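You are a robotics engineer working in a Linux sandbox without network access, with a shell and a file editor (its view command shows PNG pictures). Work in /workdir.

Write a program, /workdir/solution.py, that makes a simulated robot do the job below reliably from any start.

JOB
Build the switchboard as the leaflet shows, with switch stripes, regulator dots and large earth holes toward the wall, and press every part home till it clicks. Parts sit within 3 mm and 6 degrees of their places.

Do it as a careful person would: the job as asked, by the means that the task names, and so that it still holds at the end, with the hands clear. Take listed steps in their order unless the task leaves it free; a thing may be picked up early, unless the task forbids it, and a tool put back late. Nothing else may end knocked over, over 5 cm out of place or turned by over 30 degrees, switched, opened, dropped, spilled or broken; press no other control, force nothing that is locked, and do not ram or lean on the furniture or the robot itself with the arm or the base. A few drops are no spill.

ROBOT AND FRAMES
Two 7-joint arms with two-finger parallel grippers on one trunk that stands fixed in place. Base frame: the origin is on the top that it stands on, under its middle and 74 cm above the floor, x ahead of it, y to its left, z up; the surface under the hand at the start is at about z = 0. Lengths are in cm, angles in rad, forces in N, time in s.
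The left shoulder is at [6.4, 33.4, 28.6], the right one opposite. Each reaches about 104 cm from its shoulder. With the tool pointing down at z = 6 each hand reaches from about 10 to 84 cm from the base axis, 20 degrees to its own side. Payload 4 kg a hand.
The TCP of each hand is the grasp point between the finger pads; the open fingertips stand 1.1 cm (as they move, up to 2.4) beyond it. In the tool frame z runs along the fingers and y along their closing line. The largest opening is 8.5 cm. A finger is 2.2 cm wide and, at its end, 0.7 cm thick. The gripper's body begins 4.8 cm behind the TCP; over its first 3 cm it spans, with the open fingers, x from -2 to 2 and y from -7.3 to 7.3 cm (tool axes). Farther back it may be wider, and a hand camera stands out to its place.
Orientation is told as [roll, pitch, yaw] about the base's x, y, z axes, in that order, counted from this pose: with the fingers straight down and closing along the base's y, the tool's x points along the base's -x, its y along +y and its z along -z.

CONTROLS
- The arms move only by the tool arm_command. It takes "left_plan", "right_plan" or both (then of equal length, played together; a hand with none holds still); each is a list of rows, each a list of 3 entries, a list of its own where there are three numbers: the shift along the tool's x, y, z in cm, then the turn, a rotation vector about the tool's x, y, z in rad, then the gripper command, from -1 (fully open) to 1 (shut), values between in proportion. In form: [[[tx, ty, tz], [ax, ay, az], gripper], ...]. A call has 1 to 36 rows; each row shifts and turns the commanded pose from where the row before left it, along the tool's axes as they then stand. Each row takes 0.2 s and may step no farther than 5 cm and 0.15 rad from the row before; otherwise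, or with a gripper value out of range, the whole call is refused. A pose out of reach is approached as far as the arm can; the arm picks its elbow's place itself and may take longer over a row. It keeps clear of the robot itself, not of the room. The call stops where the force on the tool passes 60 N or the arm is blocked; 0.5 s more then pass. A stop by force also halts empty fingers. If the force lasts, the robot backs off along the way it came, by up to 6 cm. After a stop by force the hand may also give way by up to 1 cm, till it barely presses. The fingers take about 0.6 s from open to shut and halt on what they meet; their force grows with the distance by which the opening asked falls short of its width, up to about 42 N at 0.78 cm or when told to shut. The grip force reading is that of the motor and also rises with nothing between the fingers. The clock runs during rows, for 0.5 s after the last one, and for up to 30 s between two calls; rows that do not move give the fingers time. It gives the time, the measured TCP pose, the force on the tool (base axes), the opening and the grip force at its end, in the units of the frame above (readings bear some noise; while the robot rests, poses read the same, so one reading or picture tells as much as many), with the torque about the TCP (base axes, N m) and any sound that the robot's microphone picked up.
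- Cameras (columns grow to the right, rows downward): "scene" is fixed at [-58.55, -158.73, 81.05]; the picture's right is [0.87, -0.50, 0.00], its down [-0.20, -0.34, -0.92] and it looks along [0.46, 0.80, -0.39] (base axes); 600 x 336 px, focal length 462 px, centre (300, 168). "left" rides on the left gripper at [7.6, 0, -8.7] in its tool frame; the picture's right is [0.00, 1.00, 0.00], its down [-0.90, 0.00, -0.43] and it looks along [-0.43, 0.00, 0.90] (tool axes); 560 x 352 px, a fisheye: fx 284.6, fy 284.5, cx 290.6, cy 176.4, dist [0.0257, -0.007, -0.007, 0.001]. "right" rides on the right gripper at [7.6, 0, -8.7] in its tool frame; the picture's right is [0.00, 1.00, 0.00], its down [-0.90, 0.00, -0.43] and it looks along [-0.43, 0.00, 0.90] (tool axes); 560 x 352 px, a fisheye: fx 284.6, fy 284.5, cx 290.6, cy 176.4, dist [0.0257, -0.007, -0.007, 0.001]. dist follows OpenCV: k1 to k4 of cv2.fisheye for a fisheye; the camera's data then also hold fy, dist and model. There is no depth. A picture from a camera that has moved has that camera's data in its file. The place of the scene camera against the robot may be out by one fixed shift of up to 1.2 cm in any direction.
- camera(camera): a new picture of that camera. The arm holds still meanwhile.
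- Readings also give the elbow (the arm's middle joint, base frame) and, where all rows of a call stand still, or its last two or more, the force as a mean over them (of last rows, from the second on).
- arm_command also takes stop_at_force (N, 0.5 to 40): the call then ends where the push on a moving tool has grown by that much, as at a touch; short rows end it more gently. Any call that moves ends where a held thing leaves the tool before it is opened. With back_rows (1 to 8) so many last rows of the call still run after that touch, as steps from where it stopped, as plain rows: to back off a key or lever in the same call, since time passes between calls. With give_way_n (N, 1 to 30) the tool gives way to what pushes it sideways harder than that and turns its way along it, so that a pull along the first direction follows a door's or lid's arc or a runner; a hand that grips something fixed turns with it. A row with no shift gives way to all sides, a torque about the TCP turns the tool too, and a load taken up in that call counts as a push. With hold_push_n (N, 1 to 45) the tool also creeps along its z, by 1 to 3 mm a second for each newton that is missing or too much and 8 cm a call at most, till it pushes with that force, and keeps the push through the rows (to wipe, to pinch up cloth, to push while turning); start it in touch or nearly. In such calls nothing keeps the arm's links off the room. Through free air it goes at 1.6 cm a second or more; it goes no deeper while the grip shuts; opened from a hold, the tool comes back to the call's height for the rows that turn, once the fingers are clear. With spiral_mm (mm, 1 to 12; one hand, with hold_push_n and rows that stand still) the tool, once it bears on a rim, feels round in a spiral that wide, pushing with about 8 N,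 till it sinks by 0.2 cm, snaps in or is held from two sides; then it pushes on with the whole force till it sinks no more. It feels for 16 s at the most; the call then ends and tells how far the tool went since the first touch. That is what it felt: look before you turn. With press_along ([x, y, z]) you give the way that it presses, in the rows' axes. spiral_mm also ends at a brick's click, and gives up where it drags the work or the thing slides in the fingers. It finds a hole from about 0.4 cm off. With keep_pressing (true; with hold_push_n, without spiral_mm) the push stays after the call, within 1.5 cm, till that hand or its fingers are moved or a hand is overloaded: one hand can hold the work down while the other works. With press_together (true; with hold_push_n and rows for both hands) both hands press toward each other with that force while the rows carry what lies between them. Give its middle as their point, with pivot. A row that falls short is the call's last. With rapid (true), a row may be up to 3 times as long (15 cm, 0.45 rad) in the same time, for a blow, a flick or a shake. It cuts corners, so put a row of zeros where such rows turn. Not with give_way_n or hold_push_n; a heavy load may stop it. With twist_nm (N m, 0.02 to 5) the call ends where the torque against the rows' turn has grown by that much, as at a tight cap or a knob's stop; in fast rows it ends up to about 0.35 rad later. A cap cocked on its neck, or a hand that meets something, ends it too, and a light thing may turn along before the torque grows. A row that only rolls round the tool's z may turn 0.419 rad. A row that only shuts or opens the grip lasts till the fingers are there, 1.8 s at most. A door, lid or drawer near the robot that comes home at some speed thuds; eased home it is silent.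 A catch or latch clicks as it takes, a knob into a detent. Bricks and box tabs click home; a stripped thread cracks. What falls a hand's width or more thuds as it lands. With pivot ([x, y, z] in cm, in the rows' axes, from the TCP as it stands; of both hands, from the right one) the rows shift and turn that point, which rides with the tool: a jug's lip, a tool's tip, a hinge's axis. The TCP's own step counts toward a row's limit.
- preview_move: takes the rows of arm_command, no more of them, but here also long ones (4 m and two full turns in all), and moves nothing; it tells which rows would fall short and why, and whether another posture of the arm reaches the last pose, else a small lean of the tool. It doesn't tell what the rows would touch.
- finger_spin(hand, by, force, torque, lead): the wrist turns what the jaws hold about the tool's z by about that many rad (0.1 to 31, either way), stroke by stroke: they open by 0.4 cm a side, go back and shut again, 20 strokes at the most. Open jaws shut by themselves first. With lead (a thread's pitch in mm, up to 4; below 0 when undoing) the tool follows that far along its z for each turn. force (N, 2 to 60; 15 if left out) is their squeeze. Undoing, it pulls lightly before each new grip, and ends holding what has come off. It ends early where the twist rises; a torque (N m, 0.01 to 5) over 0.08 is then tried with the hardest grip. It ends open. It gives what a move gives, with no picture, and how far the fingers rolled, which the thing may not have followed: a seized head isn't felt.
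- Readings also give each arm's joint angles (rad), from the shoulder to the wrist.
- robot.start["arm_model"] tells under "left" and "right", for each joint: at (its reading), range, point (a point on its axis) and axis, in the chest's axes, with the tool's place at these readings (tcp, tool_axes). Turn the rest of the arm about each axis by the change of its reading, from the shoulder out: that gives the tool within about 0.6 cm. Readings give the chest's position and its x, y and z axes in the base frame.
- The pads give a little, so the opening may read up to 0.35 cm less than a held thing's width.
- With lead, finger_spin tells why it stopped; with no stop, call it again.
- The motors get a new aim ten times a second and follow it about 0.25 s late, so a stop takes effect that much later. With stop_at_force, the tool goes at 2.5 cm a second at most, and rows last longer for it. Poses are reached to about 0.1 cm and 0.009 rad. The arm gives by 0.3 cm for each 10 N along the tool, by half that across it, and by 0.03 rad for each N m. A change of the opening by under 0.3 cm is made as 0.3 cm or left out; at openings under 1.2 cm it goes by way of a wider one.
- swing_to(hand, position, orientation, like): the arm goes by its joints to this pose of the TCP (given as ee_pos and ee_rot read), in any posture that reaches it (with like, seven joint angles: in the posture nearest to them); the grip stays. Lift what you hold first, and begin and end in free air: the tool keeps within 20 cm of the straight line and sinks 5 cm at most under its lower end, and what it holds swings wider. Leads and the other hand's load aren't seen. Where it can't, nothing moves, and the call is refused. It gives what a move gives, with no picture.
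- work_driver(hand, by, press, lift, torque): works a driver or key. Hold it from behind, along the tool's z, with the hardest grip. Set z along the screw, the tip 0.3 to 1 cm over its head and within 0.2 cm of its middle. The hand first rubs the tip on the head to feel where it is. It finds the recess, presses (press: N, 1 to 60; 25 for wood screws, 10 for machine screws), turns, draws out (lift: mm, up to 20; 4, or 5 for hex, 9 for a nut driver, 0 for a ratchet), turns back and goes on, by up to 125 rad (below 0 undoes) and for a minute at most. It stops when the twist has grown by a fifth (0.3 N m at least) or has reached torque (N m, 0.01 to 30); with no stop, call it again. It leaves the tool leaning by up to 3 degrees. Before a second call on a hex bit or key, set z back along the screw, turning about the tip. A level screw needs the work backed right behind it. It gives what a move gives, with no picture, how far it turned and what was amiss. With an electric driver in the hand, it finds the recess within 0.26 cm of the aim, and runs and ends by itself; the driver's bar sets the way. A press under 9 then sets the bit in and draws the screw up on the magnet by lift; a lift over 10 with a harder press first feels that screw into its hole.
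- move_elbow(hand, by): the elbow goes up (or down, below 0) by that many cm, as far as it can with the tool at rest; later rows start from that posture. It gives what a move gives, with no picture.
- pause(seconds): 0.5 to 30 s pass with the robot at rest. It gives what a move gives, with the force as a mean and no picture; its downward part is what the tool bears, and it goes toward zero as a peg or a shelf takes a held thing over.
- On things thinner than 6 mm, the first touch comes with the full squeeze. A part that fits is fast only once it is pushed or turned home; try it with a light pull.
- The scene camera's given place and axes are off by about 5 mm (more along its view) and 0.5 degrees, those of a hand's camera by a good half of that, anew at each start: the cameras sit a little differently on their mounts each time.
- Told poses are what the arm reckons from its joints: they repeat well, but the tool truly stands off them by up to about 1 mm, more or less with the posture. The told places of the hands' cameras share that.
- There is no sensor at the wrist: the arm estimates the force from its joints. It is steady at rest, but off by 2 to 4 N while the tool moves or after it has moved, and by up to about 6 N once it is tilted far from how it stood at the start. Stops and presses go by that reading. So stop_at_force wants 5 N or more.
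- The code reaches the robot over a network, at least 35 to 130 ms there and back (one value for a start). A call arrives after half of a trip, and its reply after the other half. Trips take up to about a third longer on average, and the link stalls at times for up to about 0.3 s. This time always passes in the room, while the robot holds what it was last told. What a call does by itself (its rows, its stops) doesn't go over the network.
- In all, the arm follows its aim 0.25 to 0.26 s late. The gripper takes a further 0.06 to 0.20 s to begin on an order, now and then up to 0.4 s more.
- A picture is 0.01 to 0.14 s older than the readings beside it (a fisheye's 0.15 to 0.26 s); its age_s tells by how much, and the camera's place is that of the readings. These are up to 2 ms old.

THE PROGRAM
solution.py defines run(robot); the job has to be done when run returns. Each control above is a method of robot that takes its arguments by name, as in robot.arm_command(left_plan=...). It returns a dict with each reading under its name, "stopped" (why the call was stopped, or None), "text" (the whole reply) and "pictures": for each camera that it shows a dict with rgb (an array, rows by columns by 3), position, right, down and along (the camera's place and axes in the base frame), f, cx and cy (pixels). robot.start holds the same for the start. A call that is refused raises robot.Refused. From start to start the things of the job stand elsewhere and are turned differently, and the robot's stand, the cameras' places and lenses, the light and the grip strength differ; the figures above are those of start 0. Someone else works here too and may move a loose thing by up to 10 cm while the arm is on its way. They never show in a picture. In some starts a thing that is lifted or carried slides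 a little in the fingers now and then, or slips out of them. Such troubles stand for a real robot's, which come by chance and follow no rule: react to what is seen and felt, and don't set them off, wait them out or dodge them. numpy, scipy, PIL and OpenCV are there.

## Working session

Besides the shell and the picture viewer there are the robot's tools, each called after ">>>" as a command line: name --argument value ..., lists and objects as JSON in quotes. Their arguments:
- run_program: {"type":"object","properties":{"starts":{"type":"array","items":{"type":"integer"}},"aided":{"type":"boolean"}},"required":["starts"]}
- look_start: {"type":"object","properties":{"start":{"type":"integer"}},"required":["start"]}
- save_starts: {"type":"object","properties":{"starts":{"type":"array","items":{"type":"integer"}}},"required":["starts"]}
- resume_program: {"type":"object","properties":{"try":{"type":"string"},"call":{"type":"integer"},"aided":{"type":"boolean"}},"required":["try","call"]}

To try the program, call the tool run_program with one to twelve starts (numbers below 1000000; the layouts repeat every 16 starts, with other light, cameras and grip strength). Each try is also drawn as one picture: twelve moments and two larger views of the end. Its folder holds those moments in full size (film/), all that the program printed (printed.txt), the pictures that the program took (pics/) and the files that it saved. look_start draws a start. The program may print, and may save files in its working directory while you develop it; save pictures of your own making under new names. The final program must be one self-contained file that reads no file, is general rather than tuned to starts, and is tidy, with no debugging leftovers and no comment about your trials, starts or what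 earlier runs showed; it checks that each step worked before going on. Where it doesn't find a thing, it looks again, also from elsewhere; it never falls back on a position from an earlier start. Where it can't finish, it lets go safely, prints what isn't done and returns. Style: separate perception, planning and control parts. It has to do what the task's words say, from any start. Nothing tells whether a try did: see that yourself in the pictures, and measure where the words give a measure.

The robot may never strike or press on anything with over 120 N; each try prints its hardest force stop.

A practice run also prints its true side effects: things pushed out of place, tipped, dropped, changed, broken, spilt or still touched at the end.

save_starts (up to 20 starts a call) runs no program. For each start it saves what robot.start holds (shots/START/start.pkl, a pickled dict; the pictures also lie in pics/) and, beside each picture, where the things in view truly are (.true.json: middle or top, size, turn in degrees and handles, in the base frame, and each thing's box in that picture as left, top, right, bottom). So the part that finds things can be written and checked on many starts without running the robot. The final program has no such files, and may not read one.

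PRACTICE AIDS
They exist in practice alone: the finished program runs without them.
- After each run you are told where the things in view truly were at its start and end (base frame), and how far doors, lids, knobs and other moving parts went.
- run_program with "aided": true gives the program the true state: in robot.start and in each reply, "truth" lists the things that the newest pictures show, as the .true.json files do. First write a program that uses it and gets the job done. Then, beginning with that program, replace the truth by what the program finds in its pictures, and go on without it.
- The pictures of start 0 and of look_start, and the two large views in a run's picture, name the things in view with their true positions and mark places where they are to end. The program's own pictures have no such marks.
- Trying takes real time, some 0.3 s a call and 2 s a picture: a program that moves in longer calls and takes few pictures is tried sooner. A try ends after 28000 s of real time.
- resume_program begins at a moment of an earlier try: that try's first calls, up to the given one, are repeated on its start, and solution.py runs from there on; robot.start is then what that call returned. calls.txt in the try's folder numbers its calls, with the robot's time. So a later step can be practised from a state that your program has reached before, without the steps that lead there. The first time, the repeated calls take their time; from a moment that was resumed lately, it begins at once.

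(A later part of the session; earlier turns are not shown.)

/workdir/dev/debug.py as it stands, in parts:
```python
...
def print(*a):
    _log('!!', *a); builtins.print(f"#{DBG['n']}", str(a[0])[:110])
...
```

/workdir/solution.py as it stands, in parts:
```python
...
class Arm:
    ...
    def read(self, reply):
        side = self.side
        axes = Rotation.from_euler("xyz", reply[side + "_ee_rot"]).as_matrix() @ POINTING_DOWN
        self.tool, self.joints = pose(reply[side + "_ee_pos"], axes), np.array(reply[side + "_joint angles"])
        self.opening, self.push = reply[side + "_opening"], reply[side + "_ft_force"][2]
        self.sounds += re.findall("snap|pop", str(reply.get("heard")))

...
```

>>> run_program --starts '[120,121,123,124,125,126,127,128,129,130,131,138]'

```text
start 120: the program ran to its end; ended at 1381 s after 831 calls; force stops 0; side effects: none; picture: runs/048_start120/film.png
truly, at the start (base frame, cm): white switch module middle [32.4, 36.4, 1.1], turned -32.0 degrees; white switch module middle [39.2, 42.7, 1.1], turned 22.0 degrees; white switch module middle [54.6, 32.8, 1.1], turned 52.0 degrees; grey blank module middle [52.1, 48.8, 1.1], turned -40.0 degrees; white switch module middle [45.7, 38.1, 1.1], turned -7.0 degrees; white switch module middle [66.5, 20.6, 1.1], turned -75.0 degrees; regulator module middle [8.8, 6.6, 2.0], turned -29.0 degrees; outlet module middle [25.9, 24.1, 1.5], turned -121.0 degrees; red switch module middle [71.8, 48.1, 1.1], turned 18.0 degrees; indicator module middle [74.0, 35.5, 1.1], turned -141.0 degrees; grey blank module middle [55.2, 43.8, 1.1], turned 177.0 degrees; red switch module middle [52.0, 11.8, 1.1], turned 1.0 degrees; outlet module middle [12.1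, 20.8, 1.5], turned 179.0 degrees; regulator grip middle [60.9, 26.1, 0.8], turned 101.0 degrees; switchboard cover middle [17.6, -5.6, 2.0], turned -134.0 degrees; switchboard leaflet middle [54.8, -9.4, 13.3], turned -132.0 degrees
truly, at the end (base frame, cm): white switch module middle [39.1, 12.5, 4.9], turned -135.0 degrees; white switch module middle [44.0, 17.5, 4.9], turned -135.0 degrees; white switch module middle [40.8, 14.2, 4.9], turned -135.0 degrees; grey blank module middle [42.4, 15.8, 4.7], turned -135.0 degrees; white switch module middle [45.6, 19.1, 4.9], turned -135.0 degrees; white switch module middle [47.3, 20.7, 4.9], turned -135.0 degrees; regulator module middle [36.7, 10.1, 5.2], turned -135.0 degrees; outlet module middle [31.4, 15.4, 4.7], turned -135.0 degrees; red switch module middle [38.7, 22.7, 4.9], turned -135.0 degrees; indicator module middle [37.1, 21.1, 5.0], turned -135.0 degrees; grey blank module middle [35.5, 19.5, 4.7], turned 45.0 degrees; red switch module middle [33.8, 17.9, 4.9], turned -135.0 degrees; outlet module middle [41.1, 25.2, 4.7], turned -135.0 degrees; regulator grip middle [36.7, 10.1, 6.9], turned 90.0 degrees; orange lens middle [37.1, 21.1, 6.8], turned -179.0 degrees; switchboard cover middle [38.9, 17.7, 5.6], turned -135.0 degrees
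The switchboard is built.

start 121: the program ran to its end; ended at 1411 s after 806 calls; force stops 0; side effects: none; picture: runs/048_start121/film.png
truly, at the start (base frame, cm): white switch module middle [13.3, -13.5, 1.1], turned -45.0 degrees; white switch module middle [21.0, -4.0, 1.1], turned -137.0 degrees; white switch module middle [30.2, -7.9, 1.1], turned 50.0 degrees; grey blank module middle [13.3, 2.8, 1.1], turned -101.0 degrees; white switch module middle [13.2, 15.4, 1.1], turned -156.0 degrees; white switch module middle [24.4, 8.1, 1.1], turned 104.0 degrees; regulator module middle [44.2, -55.8, 2.0], turned -97.0 degrees; outlet module middle [63.7, -67.4, 1.5], turned 152.0 degrees; red switch module middle [28.2, -37.5, 1.1], turned -96.0 degrees; indicator module middle [31.6, 0.3, 1.1], turned 52.0 degrees; grey blank module middle [25.4, -10.9, 1.1], turned 64.0 degrees; red switch module middle [9.1, -7.8, 1.1], turned 156.0 degrees; outlet module middle [54.9, -61.5, 1.5], turned -141.0 degrees; regulator grip middle [32.9, 9.2, 0.8], turned -171.0 degrees; orange lens middle [22.7, -20.2, 0.7], turned 7.0 degrees; switchboard cover middle [64.1, -36.3, 2.0], turned -46.0 degrees
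truly, at the end (base frame, cm): white switch module middle [47.6, -21.0, 4.9], turned -45.0 degrees; white switch module middle [39.4, -12.8, 4.9], turned -45.0 degrees; white switch module middle [45.9, -19.4, 4.9], turned -45.0 degrees; grey blank module middle [44.3, -17.7, 4.7], turned -45.0 degrees; white switch module middle [41.0, -14.5, 4.9], turned -45.0 degrees; white switch module middle [42.7, -16.1, 4.9], turned -45.0 degrees; regulator module middle [50.0, -23.4, 5.2], turned -45.0 degrees; outlet module middle [44.7, -28.7, 4.7], turned -45.0 degrees; red switch module middle [37.4, -21.4, 4.9], turned -45.0 degrees; indicator module middle [39.0, -23.0, 5.0], turned -45.0 degrees; grey blank module middle [40.6, -24.7, 4.7], turned 135.0 degrees; red switch module middle [42.2, -26.3, 4.9], turned -45.0 degrees; outlet module middle [34.9, -19.0, 4.7], turned -45.0 degrees; regulator grip middle [50.0, -23.4, 6.9], turned 174.0 degrees; orange lens middle [39.0, -23.0, 6.8], turned -63.0 degrees; switchboard cover middle [42.4, -21.2, 5.6], turned -45.0 degrees
The switchboard is built.

start 123: the program ran to its end; ended at 1323 s after 809 calls; force stops 0; side effects: none; picture: runs/048_start123/film.png
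truly, at the start (base frame, cm): white switch module middle [34.8, -34.2, 1.1], turned -162.0 degrees; white switch module middle [28.9, -5.7, 1.1], turned 84.0 degrees; white switch module middle [22.4, -13.8, 1.1], turned -59.0 degrees; grey blank module middle [13.1, -7.2, 1.5], turned -35.0 degrees; white switch module middle [7.8, 7.2, 1.1], turned -73.0 degrees; white switch module middle [40.7, -2.3, 1.1], turned 98.0 degrees; regulator module middle [65.0, -56.9, 2.0], turned 30.0 degrees; outlet module middle [61.6, -48.9, 1.5], turned -118.0 degrees; red switch module middle [36.0, 3.4, 1.1], turned 166.0 degrees; indicator module middle [48.0, -45.3, 1.1], turned -13.0 degrees; grey blank module middle [17.6, -22.4, 1.1], turned 129.0 degrees; red switch module middle [51.4, -11.2, 1.1], turned 4.0 degrees; outlet module middle [51.3, -53.1, 1.5], turned 178.0 degrees; regulator grip middle [14.3, 2.0, 0.8], turned 48.0 degrees; orange lens middle [23.0, 1.4, 0.7], turned -177.0 degrees; switchboard cover middle [74.4, -43.2, 2.0], turned -43.0 degrees
truly, at the end (base frame, cm): white switch module middle [49.5, -22.9, 4.9], turned -45.0 degrees; white switch module middle [44.5, -18.1, 4.9], turned -45.0 degrees; white switch module middle [43.0, -16.4, 4.9], turned -45.0 degrees; grey blank module middle [47.8, -21.3, 4.7], turned 135.0 degrees; white switch module middle [51.1, -24.5, 4.9], turned -45.0 degrees; white switch module middle [46.2, -19.7, 4.9], turned -45.0 degrees; regulator module middle [53.5, -27.0, 5.2], turned -45.0 degrees; outlet module middle [38.4, -22.5, 4.7], turned -45.0 degrees; red switch module middle [40.9, -24.9, 4.9], turned -45.0 degrees; indicator module middle [42.5, -26.6, 5.0], turned -45.0 degrees; grey blank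 module middle [44.2, -28.2, 4.7], turned 135.0 degrees; red switch module middle [45.8, -29.8, 4.9], turned -45.0 degrees; outlet module middle [48.2, -32.3, 4.7], turned -45.0 degrees; regulator grip middle [53.5, -27.0, 6.9], turned -45.0 degrees; orange lens middle [42.5, -26.6, 6.8], turned 175.0 degrees; switchboard cover middle [46.0, -24.7, 5.6], turned 135.0 degrees
Trying again, since the blank slipped out of the fingers.
Trying again, since the regulator slipped out of the fingers.
The switchboard is built.

start 124: the program ran to its end; ended at 1311 s after 786 calls; force stops 1, the hardest at 60 N; side effects: none; picture: runs/048_start124/film.png
truly, at the start (base frame, cm): white switch module middle [28.9, -31.9, 1.1], turned -125.0 degrees; white switch module middle [48.7, -5.9, 1.1], turned -129.0 degrees; white switch module middle [35.8, 20.3, 1.1], turned 113.0 degrees; grey blank module middle [26.3, 1.7, 1.1], turned 51.0 degrees; white switch module middle [28.6, -12.1, 1.1], turned 46.0 degrees; white switch module middle [18.6, -29.8, 1.1], turned -34.0 degrees; regulator module middle [48.8, -57.2, 2.0], turned -80.0 degrees; outlet module middle [57.8, -16.6, 1.5], turned -157.0 degrees; red switch module middle [37.8, -5.3, 1.1], turned -75.0 degrees; indicator module middle [35.9, -36.2, 1.1], turned -2.0 degrees; grey blank module middle [32.9, 7.1, 1.1], turned 154.0 degrees; red switch module middle [19.7, -20.1, 1.1], turned -78.0 degrees; outlet module middle [43.1, -41.3, 1.5], turned -66.0 degrees; regulator grip middle [12.0, -16.5, 0.8], turned -6.0 degrees; orange lens middle [7.2, -3.7, 0.7], turned 177.0 degrees; switchboard cover middle [70.5, -42.9, 2.0], turned -60.0 degrees
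truly, at the end (base frame, cm): white switch module middle [46.2, -19.6, 4.9], turned -45.0 degrees; white switch module middle [49.5, -22.9, 4.9], turned -45.0 degrees; white switch module middle [43.0, -16.4, 4.9], turned -45.0 degrees; grey blank module middle [44.2, -28.2, 4.7], turned -45.0 degrees; white switch module middle [44.5, -18.1, 4.9], turned -45.0 degrees; white switch module middle [51.1, -24.5, 4.9], turned -45.0 degrees; regulator module middle [53.5, -27.0, 5.2], turned -45.0 degrees; outlet module middle [48.2, -32.3, 4.7], turned -45.0 degrees; red switch module middle [40.9, -24.9, 4.9], turned -45.0 degrees; indicator module middle [42.5, -26.6, 5.0], turned -45.0 degrees; grey blank module middle [47.8, -21.3, 4.7], turned 135.0 degrees; red switch module middle [45.8, -29.8, 4.9], turned -45.0 degrees; outlet module middle [38.4, -22.5, 4.7], turned -45.0 degrees; regulator grip middle [53.5, -27.0, 6.9], turned -133.0 degrees; orange lens middle [42.5, -26.6, 6.8], turned 129.0 degrees; switchboard cover middle [46.0, -24.7, 5.6], turned -45.0 degrees
The switchboard is built.

start 125: the program ran to its end; ended at 1347 s after 835 calls; force stops 0; side effects: none; picture: runs/048_start125/film.png
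truly, at the start (base frame, cm): white switch module middle [23.8, -3.7, 1.1], turned -82.0 degrees; white switch module middle [30.9, -28.0, 1.1], turned -155.0 degrees; white switch module middle [30.3, 19.6, 1.1], turned 120.0 degrees; grey blank module middle [22.2, -24.6, 1.1], turned 157.0 degrees; white switch module middle [10.5, -11.5, 1.1], turned 0.0 degrees; white switch module middle [30.7, -11.9, 1.1], turned -87.0 degrees; regulator module middle [57.0, -60.2, 2.0], turned 66.0 degrees; outlet module middle [56.7, -48.8, 1.5], turned 105.0 degrees; red switch module middle [9.6, 0.3, 1.1], turned -118.0 degrees; indicator module middle [42.5, -40.5, 1.1], turned -89.0 degrees; grey blank module middle [52.8, -9.0, 1.1], turned 103.0 degrees; red switch module middle [40.1, 8.1, 1.1], turned -66.0 degrees; outlet module middle [73.9, -61.5, 1.5], turned -141.0 degrees; regulator grip middle [12.9, -28.0, 0.8], turned -3.0 degrees; orange lens middle [34.7, -4.3, 0.7], turned 130.0 degrees; switchboard cover middle [74.8, -40.0, 2.0], turned -40.0 degrees
truly, at the end (base frame, cm): white switch module middle [44.6, -18.0, 4.9], turned -45.0 degrees; white switch module middle [51.1, -24.5, 4.9], turned -45.0 degrees; white switch module middle [46.2, -19.6, 4.9], turned -45.0 degrees; grey blank module middle [47.8, -21.2, 4.7], turned 135.0 degrees; white switch module middle [49.5, -22.9, 4.9], turned -45.0 degrees; white switch module middle [43.0, -16.4, 4.9], turned -45.0 degrees; regulator module middle [53.5, -27.0, 5.2], turned -45.0 degrees; outlet module middle [38.4, -22.5, 4.7], turned -45.0 degrees; red switch module middle [45.8, -29.8, 4.9], turned -45.0 degrees; indicator module middle [42.5, -26.6, 5.0], turned -45.0 degrees; grey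 blank module middle [44.2, -28.2, 4.7], turned 135.0 degrees; red switch module middle [40.9, -24.9, 4.9], turned -45.0 degrees; outlet module middle [48.2, -32.3, 4.7], turned -45.0 degrees; regulator grip middle [53.5, -27.0, 6.9], turned -23.0 degrees; orange lens middle [42.5, -26.6, 6.8], turned 109.0 degrees; switchboard cover middle [46.0, -24.7, 5.6], turned 135.0 degrees
Trying again, since the outlet slipped out of the fingers.
The switchboard is built.

start 126: the program ran to its end; ended at 1368 s after 784 calls; force stops 0; side effects: none; picture: runs/048_start126/film.png
truly, at the start (base frame, cm): white switch module middle [31.2, 19.1, 1.1], turned -87.0 degrees; white switch module middle [23.7, -39.7, 1.1], turned -77.0 degrees; white switch module middle [29.2, -4.6, 1.1], turned -128.0 degrees; grey blank module middle [23.8, 7.3, 1.1], turned 84.0 degrees; white switch module middle [20.9, -16.7, 1.1], turned -86.0 degrees; white switch module middle [11.2, 3.1, 1.1], turned -83.0 degrees; regulator module middle [51.2, -59.7, 2.0], turned 50.0 degrees; outlet module middle [57.7, -13.1, 1.5], turned -129.0 degrees; red switch module middle [32.0, 4.0, 1.1], turned 49.0 degrees; indicator module middle [35.5, -37.0, 1.1], turned 110.0 degrees; grey blank module middle [17.4, 15.0, 1.1], turned 94.0 degrees; red switch module middle [20.3, -4.8, 1.1], turned -36.0 degrees; outlet module middle [52.6, -69.1, 1.5], turned 12.0 degrees; regulator grip middle [7.9, -17.3, 0.8], turned 23.0 degrees; orange lens middle [36.6, -8.4, 0.7], turned 151.0 degrees; switchboard cover middle [73.3, -47.8, 2.0], turned -30.0 degrees
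truly, at the end (base frame, cm): white switch module middle [49.5, -22.9, 4.9], turned -45.0 degrees; white switch module middle [46.2, -19.7, 4.9], turned -45.0 degrees; white switch module middle [43.0, -16.4, 4.9], turned -45.0 degrees; grey blank module middle [47.8, -21.3, 4.7], turned 135.0 degrees; white switch module middle [44.6, -18.0, 4.9], turned -45.0 degrees; white switch module middle [51.1, -24.5, 4.9], turned -45.0 degrees; regulator module middle [53.5, -27.0, 5.2], turned -45.0 degrees; outlet module middle [38.4, -22.5, 4.7], turned -45.0 degrees; red switch module middle [40.9, -24.9, 4.9], turned -45.0 degrees; indicator module middle [42.5, -26.6, 5.0], turned 135.0 degrees; grey blank module middle [44.2, -28.2, 4.7], turned -45.0 degrees; red switch module middle [45.8, -29.8, 4.9], turned -45.0 degrees; outlet module middle [48.2, -32.3, 4.7], turned -45.0 degrees; regulator grip middle [53.5, -27.0, 6.9], turned -1.0 degrees; orange lens middle [42.5, -26.6, 6.8], turned 149.0 degrees; switchboard cover middle [46.0, -24.7, 5.6], turned 135.0 degrees
The switchboard is built.

start 127: the program ran to its end; ended at 1270 s after 774 calls; force stops 0; side effects: none; picture: runs/048_start127/film.png
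truly, at the start (base frame, cm): white switch module middle [20.5, 14.6, 1.1], turned -125.0 degrees; white switch module middle [19.0, -33.4, 1.1], turned 154.0 degrees; white switch module middle [32.1, 8.4, 1.1], turned -145.0 degrees; grey blank module middle [12.4, -11.6, 1.1], turned 76.0 degrees; white switch module middle [24.4, -5.4, 1.1], turned 137.0 degrees; white switch module middle [37.1, 0.6, 1.1], turned 137.0 degrees; regulator module middle [70.9, -65.2, 2.0], turned -17.0 degrees; outlet module middle [26.9, -45.8, 1.5], turned -28.0 degrees; red switch module middle [35.8, -34.4, 1.1], turned 60.0 degrees; indicator module middle [40.3, 19.2, 1.1], turned 37.0 degrees; grey blank module middle [29.7, -11.8, 1.1], turned -127.0 degrees; red switch module middle [14.9, -22.4, 1.1], turned -135.0 degrees; outlet module middle [47.2, -54.4, 1.5], turned -90.0 degrees; regulator grip middle [22.0, -13.9, 0.8], turned -179.0 degrees; orange lens middle [26.1, -30.3, 0.7], turned 41.0 degrees; switchboard cover middle [69.2, -41.0, 2.0], turned -59.0 degrees
truly, at the end (base frame, cm): white switch module middle [51.1, -24.5, 4.9], turned -45.0 degrees; white switch module middle [43.0, -16.4, 4.9], turned -45.0 degrees; white switch module middle [46.2, -19.6, 4.9], turned -45.0 degrees; grey blank module middle [44.2, -28.2, 4.7], turned 135.0 degrees; white switch module middle [49.5, -22.9, 4.9], turned -45.0 degrees; white switch module middle [44.6, -18.0, 4.9], turned -45.0 degrees; regulator module middle [53.5, -27.0, 5.2], turned -45.0 degrees; outlet module middle [48.2, -32.3, 4.7], turned -45.0 degrees; red switch module middle [40.9, -24.9, 4.9], turned -45.0 degrees; indicator module middle [42.5, -26.6, 5.0], turned -45.0 degrees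; grey blank module middle [47.8, -21.2, 4.7], turned -45.0 degrees; red switch module middle [45.8, -29.8, 4.9], turned -45.0 degrees; outlet module middle [38.4, -22.5, 4.7], turned -45.0 degrees; regulator grip middle [53.5, -27.0, 6.9], turned 131.0 degrees; orange lens middle [42.5, -26.6, 6.8], turned -30.0 degrees; switchboard cover middle [46.0, -24.7, 5.6], turned -45.0 degrees
The switchboard is built.

start 128: the program ran to its end; ended at 1330 s after 810 calls; force stops 0; side effects: none; picture: runs/048_start128/film.png
truly, at the start (base frame, cm): white switch module middle [24.9, 14.3, 1.1], turned -51.0 degrees; white switch module middle [0.3, -8.8, 1.1], turned -97.0 degrees; white switch module middle [17.9, 4.2, 1.1], turned 98.0 degrees; grey blank module middle [10.5, 11.1, 1.1], turned -9.0 degrees; white switch module middle [34.6, 18.6, 1.1], turned -150.0 degrees; white switch module middle [12.1, -8.9, 1.1], turned 168.0 degrees; regulator module middle [22.3, -61.7, 2.0], turned -72.0 degrees; outlet module middle [16.6, -42.6, 1.5], turned 133.0 degrees; red switch module middle [36.7, 29.9, 1.1], turned 78.0 degrees; indicator module middle [49.3, 23.9, 1.1], turned -10.0 degrees; grey blank module middle [12.8, -19.8, 1.1], turned 64.0 degrees; red switch module middle [11.1, 24.9, 1.1], turned 143.0 degrees; outlet module middle [14.7, -57.0, 1.5], turned 33.0 degrees; regulator grip middle [32.1, 3.6, 0.8], turned 74.0 degrees; orange lens middle [15.8, 32.3, 0.7], turned 74.0 degrees; switchboard cover middle [37.0, -49.5, 2.0], turned -89.0 degrees
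truly, at the end (base frame, cm): white switch module middle [33.8, -16.1, 4.9], turned -90.0 degrees; white switch module middle [33.8, -18.5, 4.9], turned -90.0 degrees; white switch module middle [33.8, -9.3, 4.9], turned -90.0 degrees; grey blank module middle [26.3, -16.1, 4.7], turned -90.0 degrees; white switch module middle [33.8, -7.0, 4.9], turned -90.0 degrees; white switch module middle [33.8, -11.6, 4.9], turned -90.0 degrees; regulator module middle [33.7, -21.9, 5.2], turned -90.0 degrees; outlet module middle [26.2, -21.9, 4.7], turned -90.0 degrees; red switch module middle [26.3, -18.5, 4.9], turned -90.0 degrees; grey blank module middle [33.8, -13.9, 4.7], turned 90.0 degrees; outlet module middle [26.2, -8.1, 4.7], turned -90.0 degrees; regulator grip middle [33.7, -21.9, 6.9], turned 74.0 degrees; switchboard cover middle [30.0, -15.0, 5.6], turned -90.0 degrees
The switchboard is built.

start 129: the program ran to its end; ended at 1395 s after 812 calls; force stops 1, the hardest at 60 N; side effects: none; picture: runs/048_start129/film.png
truly, at the start (base frame, cm): white switch module middle [21.3, -6.3, 1.1], turned 180.0 degrees; white switch module middle [13.2, -19.0, 1.1], turned -69.0 degrees; white switch module middle [40.5, 1.7, 1.1], turned 41.0 degrees; grey blank module middle [22.7, -24.9, 1.1], turned -11.0 degrees; white switch module middle [7.7, 9.1, 1.1], turned -8.0 degrees; white switch module middle [4.8, -21.5, 1.1], turned 118.0 degrees; regulator module middle [44.3, -46.3, 2.0], turned 157.0 degrees; outlet module middle [53.5, -11.4, 1.5], turned 148.0 degrees; red switch module middle [10.5, 18.0, 1.1], turned -103.0 degrees; indicator module middle [26.4, 21.5, 1.1], turned 57.0 degrees; grey blank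 module middle [24.1, 4.6, 1.1], turned 39.0 degrees; red switch module middle [13.0, -8.8, 1.1], turned 45.0 degrees; outlet module middle [36.1, -37.3, 1.5], turned -70.0 degrees; regulator grip middle [36.1, 5.9, 0.8], turned 35.0 degrees; orange lens middle [31.3, 8.4, 0.7], turned 127.0 degrees; switchboard cover middle [63.0, -41.2, 2.0], turned -35.0 degrees
truly, at the end (base frame, cm): white switch module middle [35.9, -9.3, 4.9], turned -45.0 degrees; white switch module middle [39.1, -12.6, 4.9], turned -45.0 degrees; white switch module middle [37.5, -10.9, 5.0], turned -45.0 degrees; grey blank module middle [37.0, -21.2, 4.7], turned -45.0 degrees; white switch module middle [42.4, -15.8, 4.9], turned -45.0 degrees; white switch module middle [44.0, -17.4, 4.9], turned -45.0 degrees; regulator module middle [46.4, -19.9, 5.2], turned -45.0 degrees; outlet module middle [41.1, -25.2, 4.7], turned -45.0 degrees; red switch module middle [38.7, -22.7, 4.9], turned -45.0 degrees; indicator module middle [35.4, -19.5, 5.0], turned 135.0 degrees; grey blank module middle [40.8, -14.2, 4.7], turned -45.0 degrees; red switch module middle [33.8, -17.9, 4.9], turned -45.0 degrees; outlet module middle [31.4, -15.5, 4.7], turned -45.0 degrees; regulator grip middle [46.4, -19.9, 6.9], turned 23.0 degrees; orange lens middle [35.4, -19.5, 6.8], turned 92.0 degrees; switchboard cover middle [38.9, -17.7, 5.6], turned -45.0 degrees
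The switchboard is built.

start 130: the program ran to its end; ended at 1363 s after 844 calls; force stops 0; side effects: none; picture: runs/048_start130/film.png
truly, at the start (base frame, cm): white switch module middle [31.8, 42.6, 1.1], turned -155.0 degrees; white switch module middle [58.0, 45.1, 1.1], turned 153.0 degrees; white switch module middle [76.2, 24.6, 1.1], turned -155.0 degrees; grey blank module middle [77.9, 43.5, 1.1], turned 14.0 degrees; white switch module middle [69.1, 32.0, 1.1], turned -79.0 degrees; white switch module middle [63.7, 37.3, 1.1], turned -110.0 degrees; regulator module middle [7.4, 16.2, 2.0], turned 34.0 degrees; outlet module middle [27.5, 34.4, 1.5], turned -104.0 degrees; red switch module middle [50.5, 61.7, 1.1], turned -8.0 degrees; indicator module middle [41.4, 41.5, 1.1], turned 31.0 degrees; grey blank module middle [74.8, 37.5, 1.1], turned 44.0 degrees; red switch module middle [44.9, 48.4, 1.1], turned 101.0 degrees; outlet module middle [14.1, 11.4, 1.5], turned -173.0 degrees; regulator grip middle [84.8, 48.9, 0.8], turned -129.0 degrees; orange lens middle [64.1, 62.4, 0.7], turned -88.0 degrees; switchboard cover middle [25.5, -2.2, 2.0], turned -145.0 degrees
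truly, at the end (base frame, cm): white switch module middle [47.8, 21.2, 4.9], turned -135.0 degrees; white switch module middle [54.3, 27.7, 4.9], turned -135.0 degrees; white switch module middle [46.2, 19.6, 4.9], turned -135.0 degrees; grey blank module middle [42.5, 26.5, 4.7], turned -135.0 degrees; white switch module middle [51.1, 24.5, 4.9], turned -135.0 degrees; white switch module middle [52.7, 26.1, 4.9], turned -135.0 degrees; regulator module middle [43.7, 17.2, 5.2], turned -135.0 degrees; outlet module middle [38.4, 22.5, 4.7], turned -135.0 degrees; red switch module middle [40.9, 24.9, 4.9], turned -135.0 degrees; indicator module middle [44.2, 28.2, 5.0], turned -135.0 degrees; grey blank module middle [49.5, 22.9, 4.7], turned 45.0 degrees; red switch module middle [45.8, 29.8, 4.9], turned -135.0 degrees; outlet module middle [48.2, 32.3, 4.7], turned -135.0 degrees; regulator grip middle [43.7, 17.2, 6.9], turned -144.0 degrees; orange lens middle [44.2, 28.2, 6.8], turned -52.0 degrees; switchboard cover middle [46.0, 24.7, 5.6], turned -135.0 degrees
Trying again, since the fingers did not get the red switch.
The switchboard is built.

start 131: the program ran to its end; ended at 1393 s after 839 calls; force stops 0; side effects: none; picture: runs/048_start131/film.png
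truly, at the start (base frame, cm): white switch module middle [39.5, -36.0, 1.1], turned 54.0 degrees; white switch module middle [43.3, -47.2, 1.1], turned -127.0 degrees; white switch module middle [31.0, -3.8, 1.1], turned -77.0 degrees; grey blank module middle [16.9, -25.6, 1.1], turned 108.0 degrees; white switch module middle [9.8, -8.1, 1.1], turned -37.0 degrees; white switch module middle [28.1, -17.9, 1.1], turned 70.0 degrees; regulator module middle [59.3, -47.4, 2.0], turned 132.0 degrees; outlet module middle [51.8, -53.4, 1.5], turned 91.0 degrees; red switch module middle [32.4, -43.1, 1.1], turned -40.0 degrees; indicator module middle [52.9, -11.9, 1.1], turned 86.0 degrees; grey blank module middle [45.2, -1.9, 1.1], turned 48.0 degrees; red switch module middle [34.3, 4.6, 1.1], turned 167.0 degrees; outlet module middle [62.6, -57.2, 1.5], turned 94.0 degrees; regulator grip middle [31.4, 20.0, 0.8], turned 65.0 degrees; orange lens middle [26.0, 1.2, 0.7], turned 48.0 degrees; switchboard cover middle [67.7, -37.9, 2.0], turned -43.0 degrees
truly, at the end (base frame, cm): white switch module middle [44.6, -18.0, 4.9], turned -45.0 degrees; white switch module middle [46.2, -19.6, 4.9], turned -45.0 degrees; white switch module middle [43.0, -16.4, 4.9], turned -45.0 degrees; grey blank module middle [44.2, -28.2, 4.7], turned -45.0 degrees; white switch module middle [51.1, -24.5, 4.9], turned -45.0 degrees; white switch module middle [49.5, -22.9, 4.9], turned -45.0 degrees; regulator module middle [53.5, -27.0, 5.2], turned -45.0 degrees; outlet module middle [38.4, -22.5, 4.7], turned -45.0 degrees; red switch module middle [40.8, -25.0, 4.9], turned -45.0 degrees; indicator module middle [42.5, -26.6, 5.0], turned 135.0 degrees; grey blank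 module middle [47.8, -21.2, 4.7], turned 135.0 degrees; red switch module middle [45.8, -29.8, 4.9], turned -45.0 degrees; outlet module middle [48.2, -32.3, 4.7], turned -45.0 degrees; regulator grip middle [53.5, -27.0, 6.9], turned 36.0 degrees; orange lens middle [42.5, -26.6, 6.8], turned 29.0 degrees; switchboard cover middle [46.0, -24.7, 5.6], turned -45.0 degrees
Trying again, since the cover slipped out of the fingers.
The switchboard is built.

start 138: the program ran to its end; ended at 1375 s after 801 calls; force stops 0; side effects: none; picture: runs/048_start138/film.png
truly, at the start (base frame, cm): white switch module middle [48.2, -26.3, 1.1], turned -45.0 degrees; white switch module middle [26.3, -55.1, 1.1], turned 28.0 degrees; white switch module middle [52.5, -32.2, 1.1], turned 125.0 degrees; grey blank module middle [71.3, -63.0, 1.1], turned -128.0 degrees; white switch module middle [68.8, -52.3, 1.1], turned -172.0 degrees; white switch module middle [63.1, -57.6, 1.1], turned -129.0 degrees; regulator module middle [42.0, -22.4, 2.0], turned -51.0 degrees; outlet module middle [12.9, -43.0, 1.5], turned -54.0 degrees; red switch module middle [49.5, -67.8, 1.1], turned 109.0 degrees; indicator module middle [61.6, -32.7, 1.1], turned -168.0 degrees; grey blank module middle [44.5, -57.4, 1.1], turned -49.0 degrees; red switch module middle [55.0, -73.7, 1.1], turned 78.0 degrees; outlet module middle [28.9, 5.1, 1.5], turned 136.0 degrees; regulator grip middle [53.7, -55.7, 0.8], turned -36.0 degrees; orange lens middle [37.9, -54.5, 0.7], turned 22.0 degrees; switchboard cover middle [15.2, -20.1, 2.0], turned 133.0 degrees
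truly, at the end (base frame, cm): white switch module middle [31.6, -44.0, 4.9], turned 135.0 degrees; white switch module middle [28.4, -40.7, 4.9], turned 135.0 degrees; white switch module middle [33.3, -45.6, 4.9], turned 135.0 degrees; grey blank module middle [33.7, -35.4, 4.7], turned -45.0 degrees; white switch module middle [26.8, -39.1, 4.9], turned 135.0 degrees; white switch module middle [34.9, -47.2, 4.9], turned 135.0 degrees; regulator module middle [24.3, -36.7, 5.2], turned 135.0 degrees; outlet module middle [29.6, -31.3, 4.7], turned 135.0 degrees; red switch module middle [36.9, -38.7, 4.9], turned 135.0 degrees; indicator module middle [35.3, -37.0, 5.0], turned 135.0 degrees; grey blank module middle [30.0, -42.3, 4.7], turned 135.0 degrees; red switch module middle [32.1, -33.8, 4.9], turned 135.0 degrees; outlet module middle [39.4, -41.1, 4.7], turned 135.0 degrees; regulator grip middle [24.3, -36.7, 6.9], turned 15.0 degrees; orange lens middle [35.3, -37.0, 6.8], turned 2.0 degrees; switchboard cover middle [31.8, -38.9, 5.6], turned -45.0 degrees
The switchboard is built.
```

```bash
cd /workdir && python - <<'EOF'
import glob,cv2,numpy as np
ims=[]
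for s in [120,121,123,124,125,126,127,128,129,130,131,138]:
    f=max(glob.glob(f'runs/048_start{s}/pics/*.png'),key=lambda f:int(f.split('/')[-1].split('_')[0]))
    im=cv2.resize(cv2.imread(f),(420,264),interpolation=cv2.INTER_AREA); cv2.putText(im,str(s),(3,16),0,.6,(0,255,255),2); ims.append(im)
cv2.imwrite('v/a.png',np.vstack([np.hstack(ims[i:i+3]) for i in range(0,12,3)]))
EOF
grep -v "^[0-9]* [0-9.]* s [a-z_]*$" runs/048_start124/calls.txt runs/048_start129/calls.txt | head; cmp solution.py runs/048_start128/solution.py && echo same
```

```text
same
```

View /workdir/v/a.png

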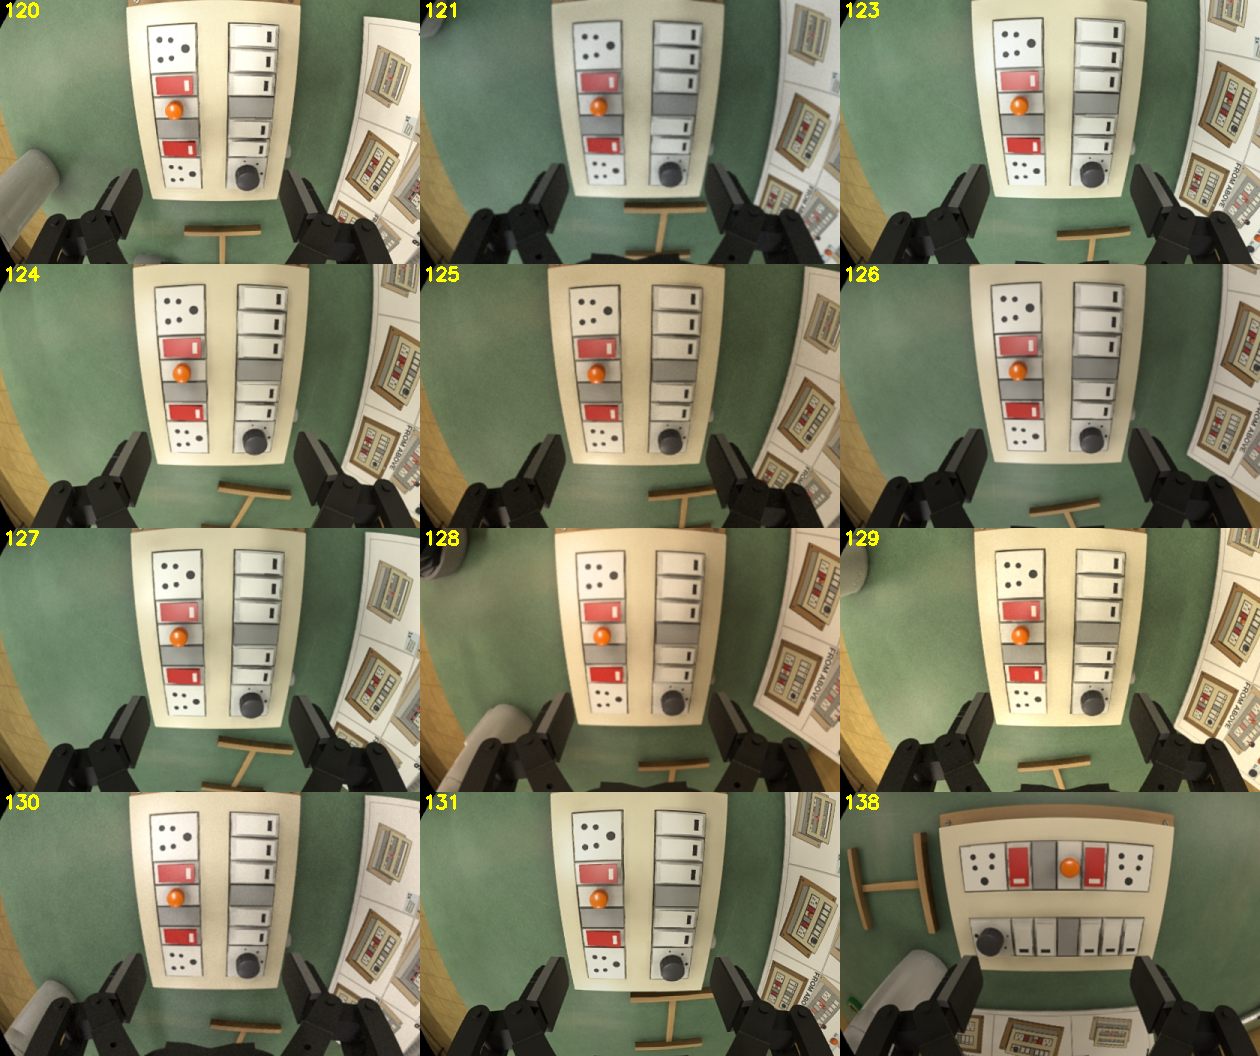

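```bash
cd /workdir && cmp solution.py dev/solution_048.py && echo "identical to the build that ran" && python3 -c "import ast;ast.parse(open('solution.py').read());print('parses')" && wc -l solution.py && grep -nE "open\(|imwrite|np\.load|np\.save|pickle|truth|imread" solution.py | head
```

```text
identical to the build that ran
parses
2748 solution.py
```

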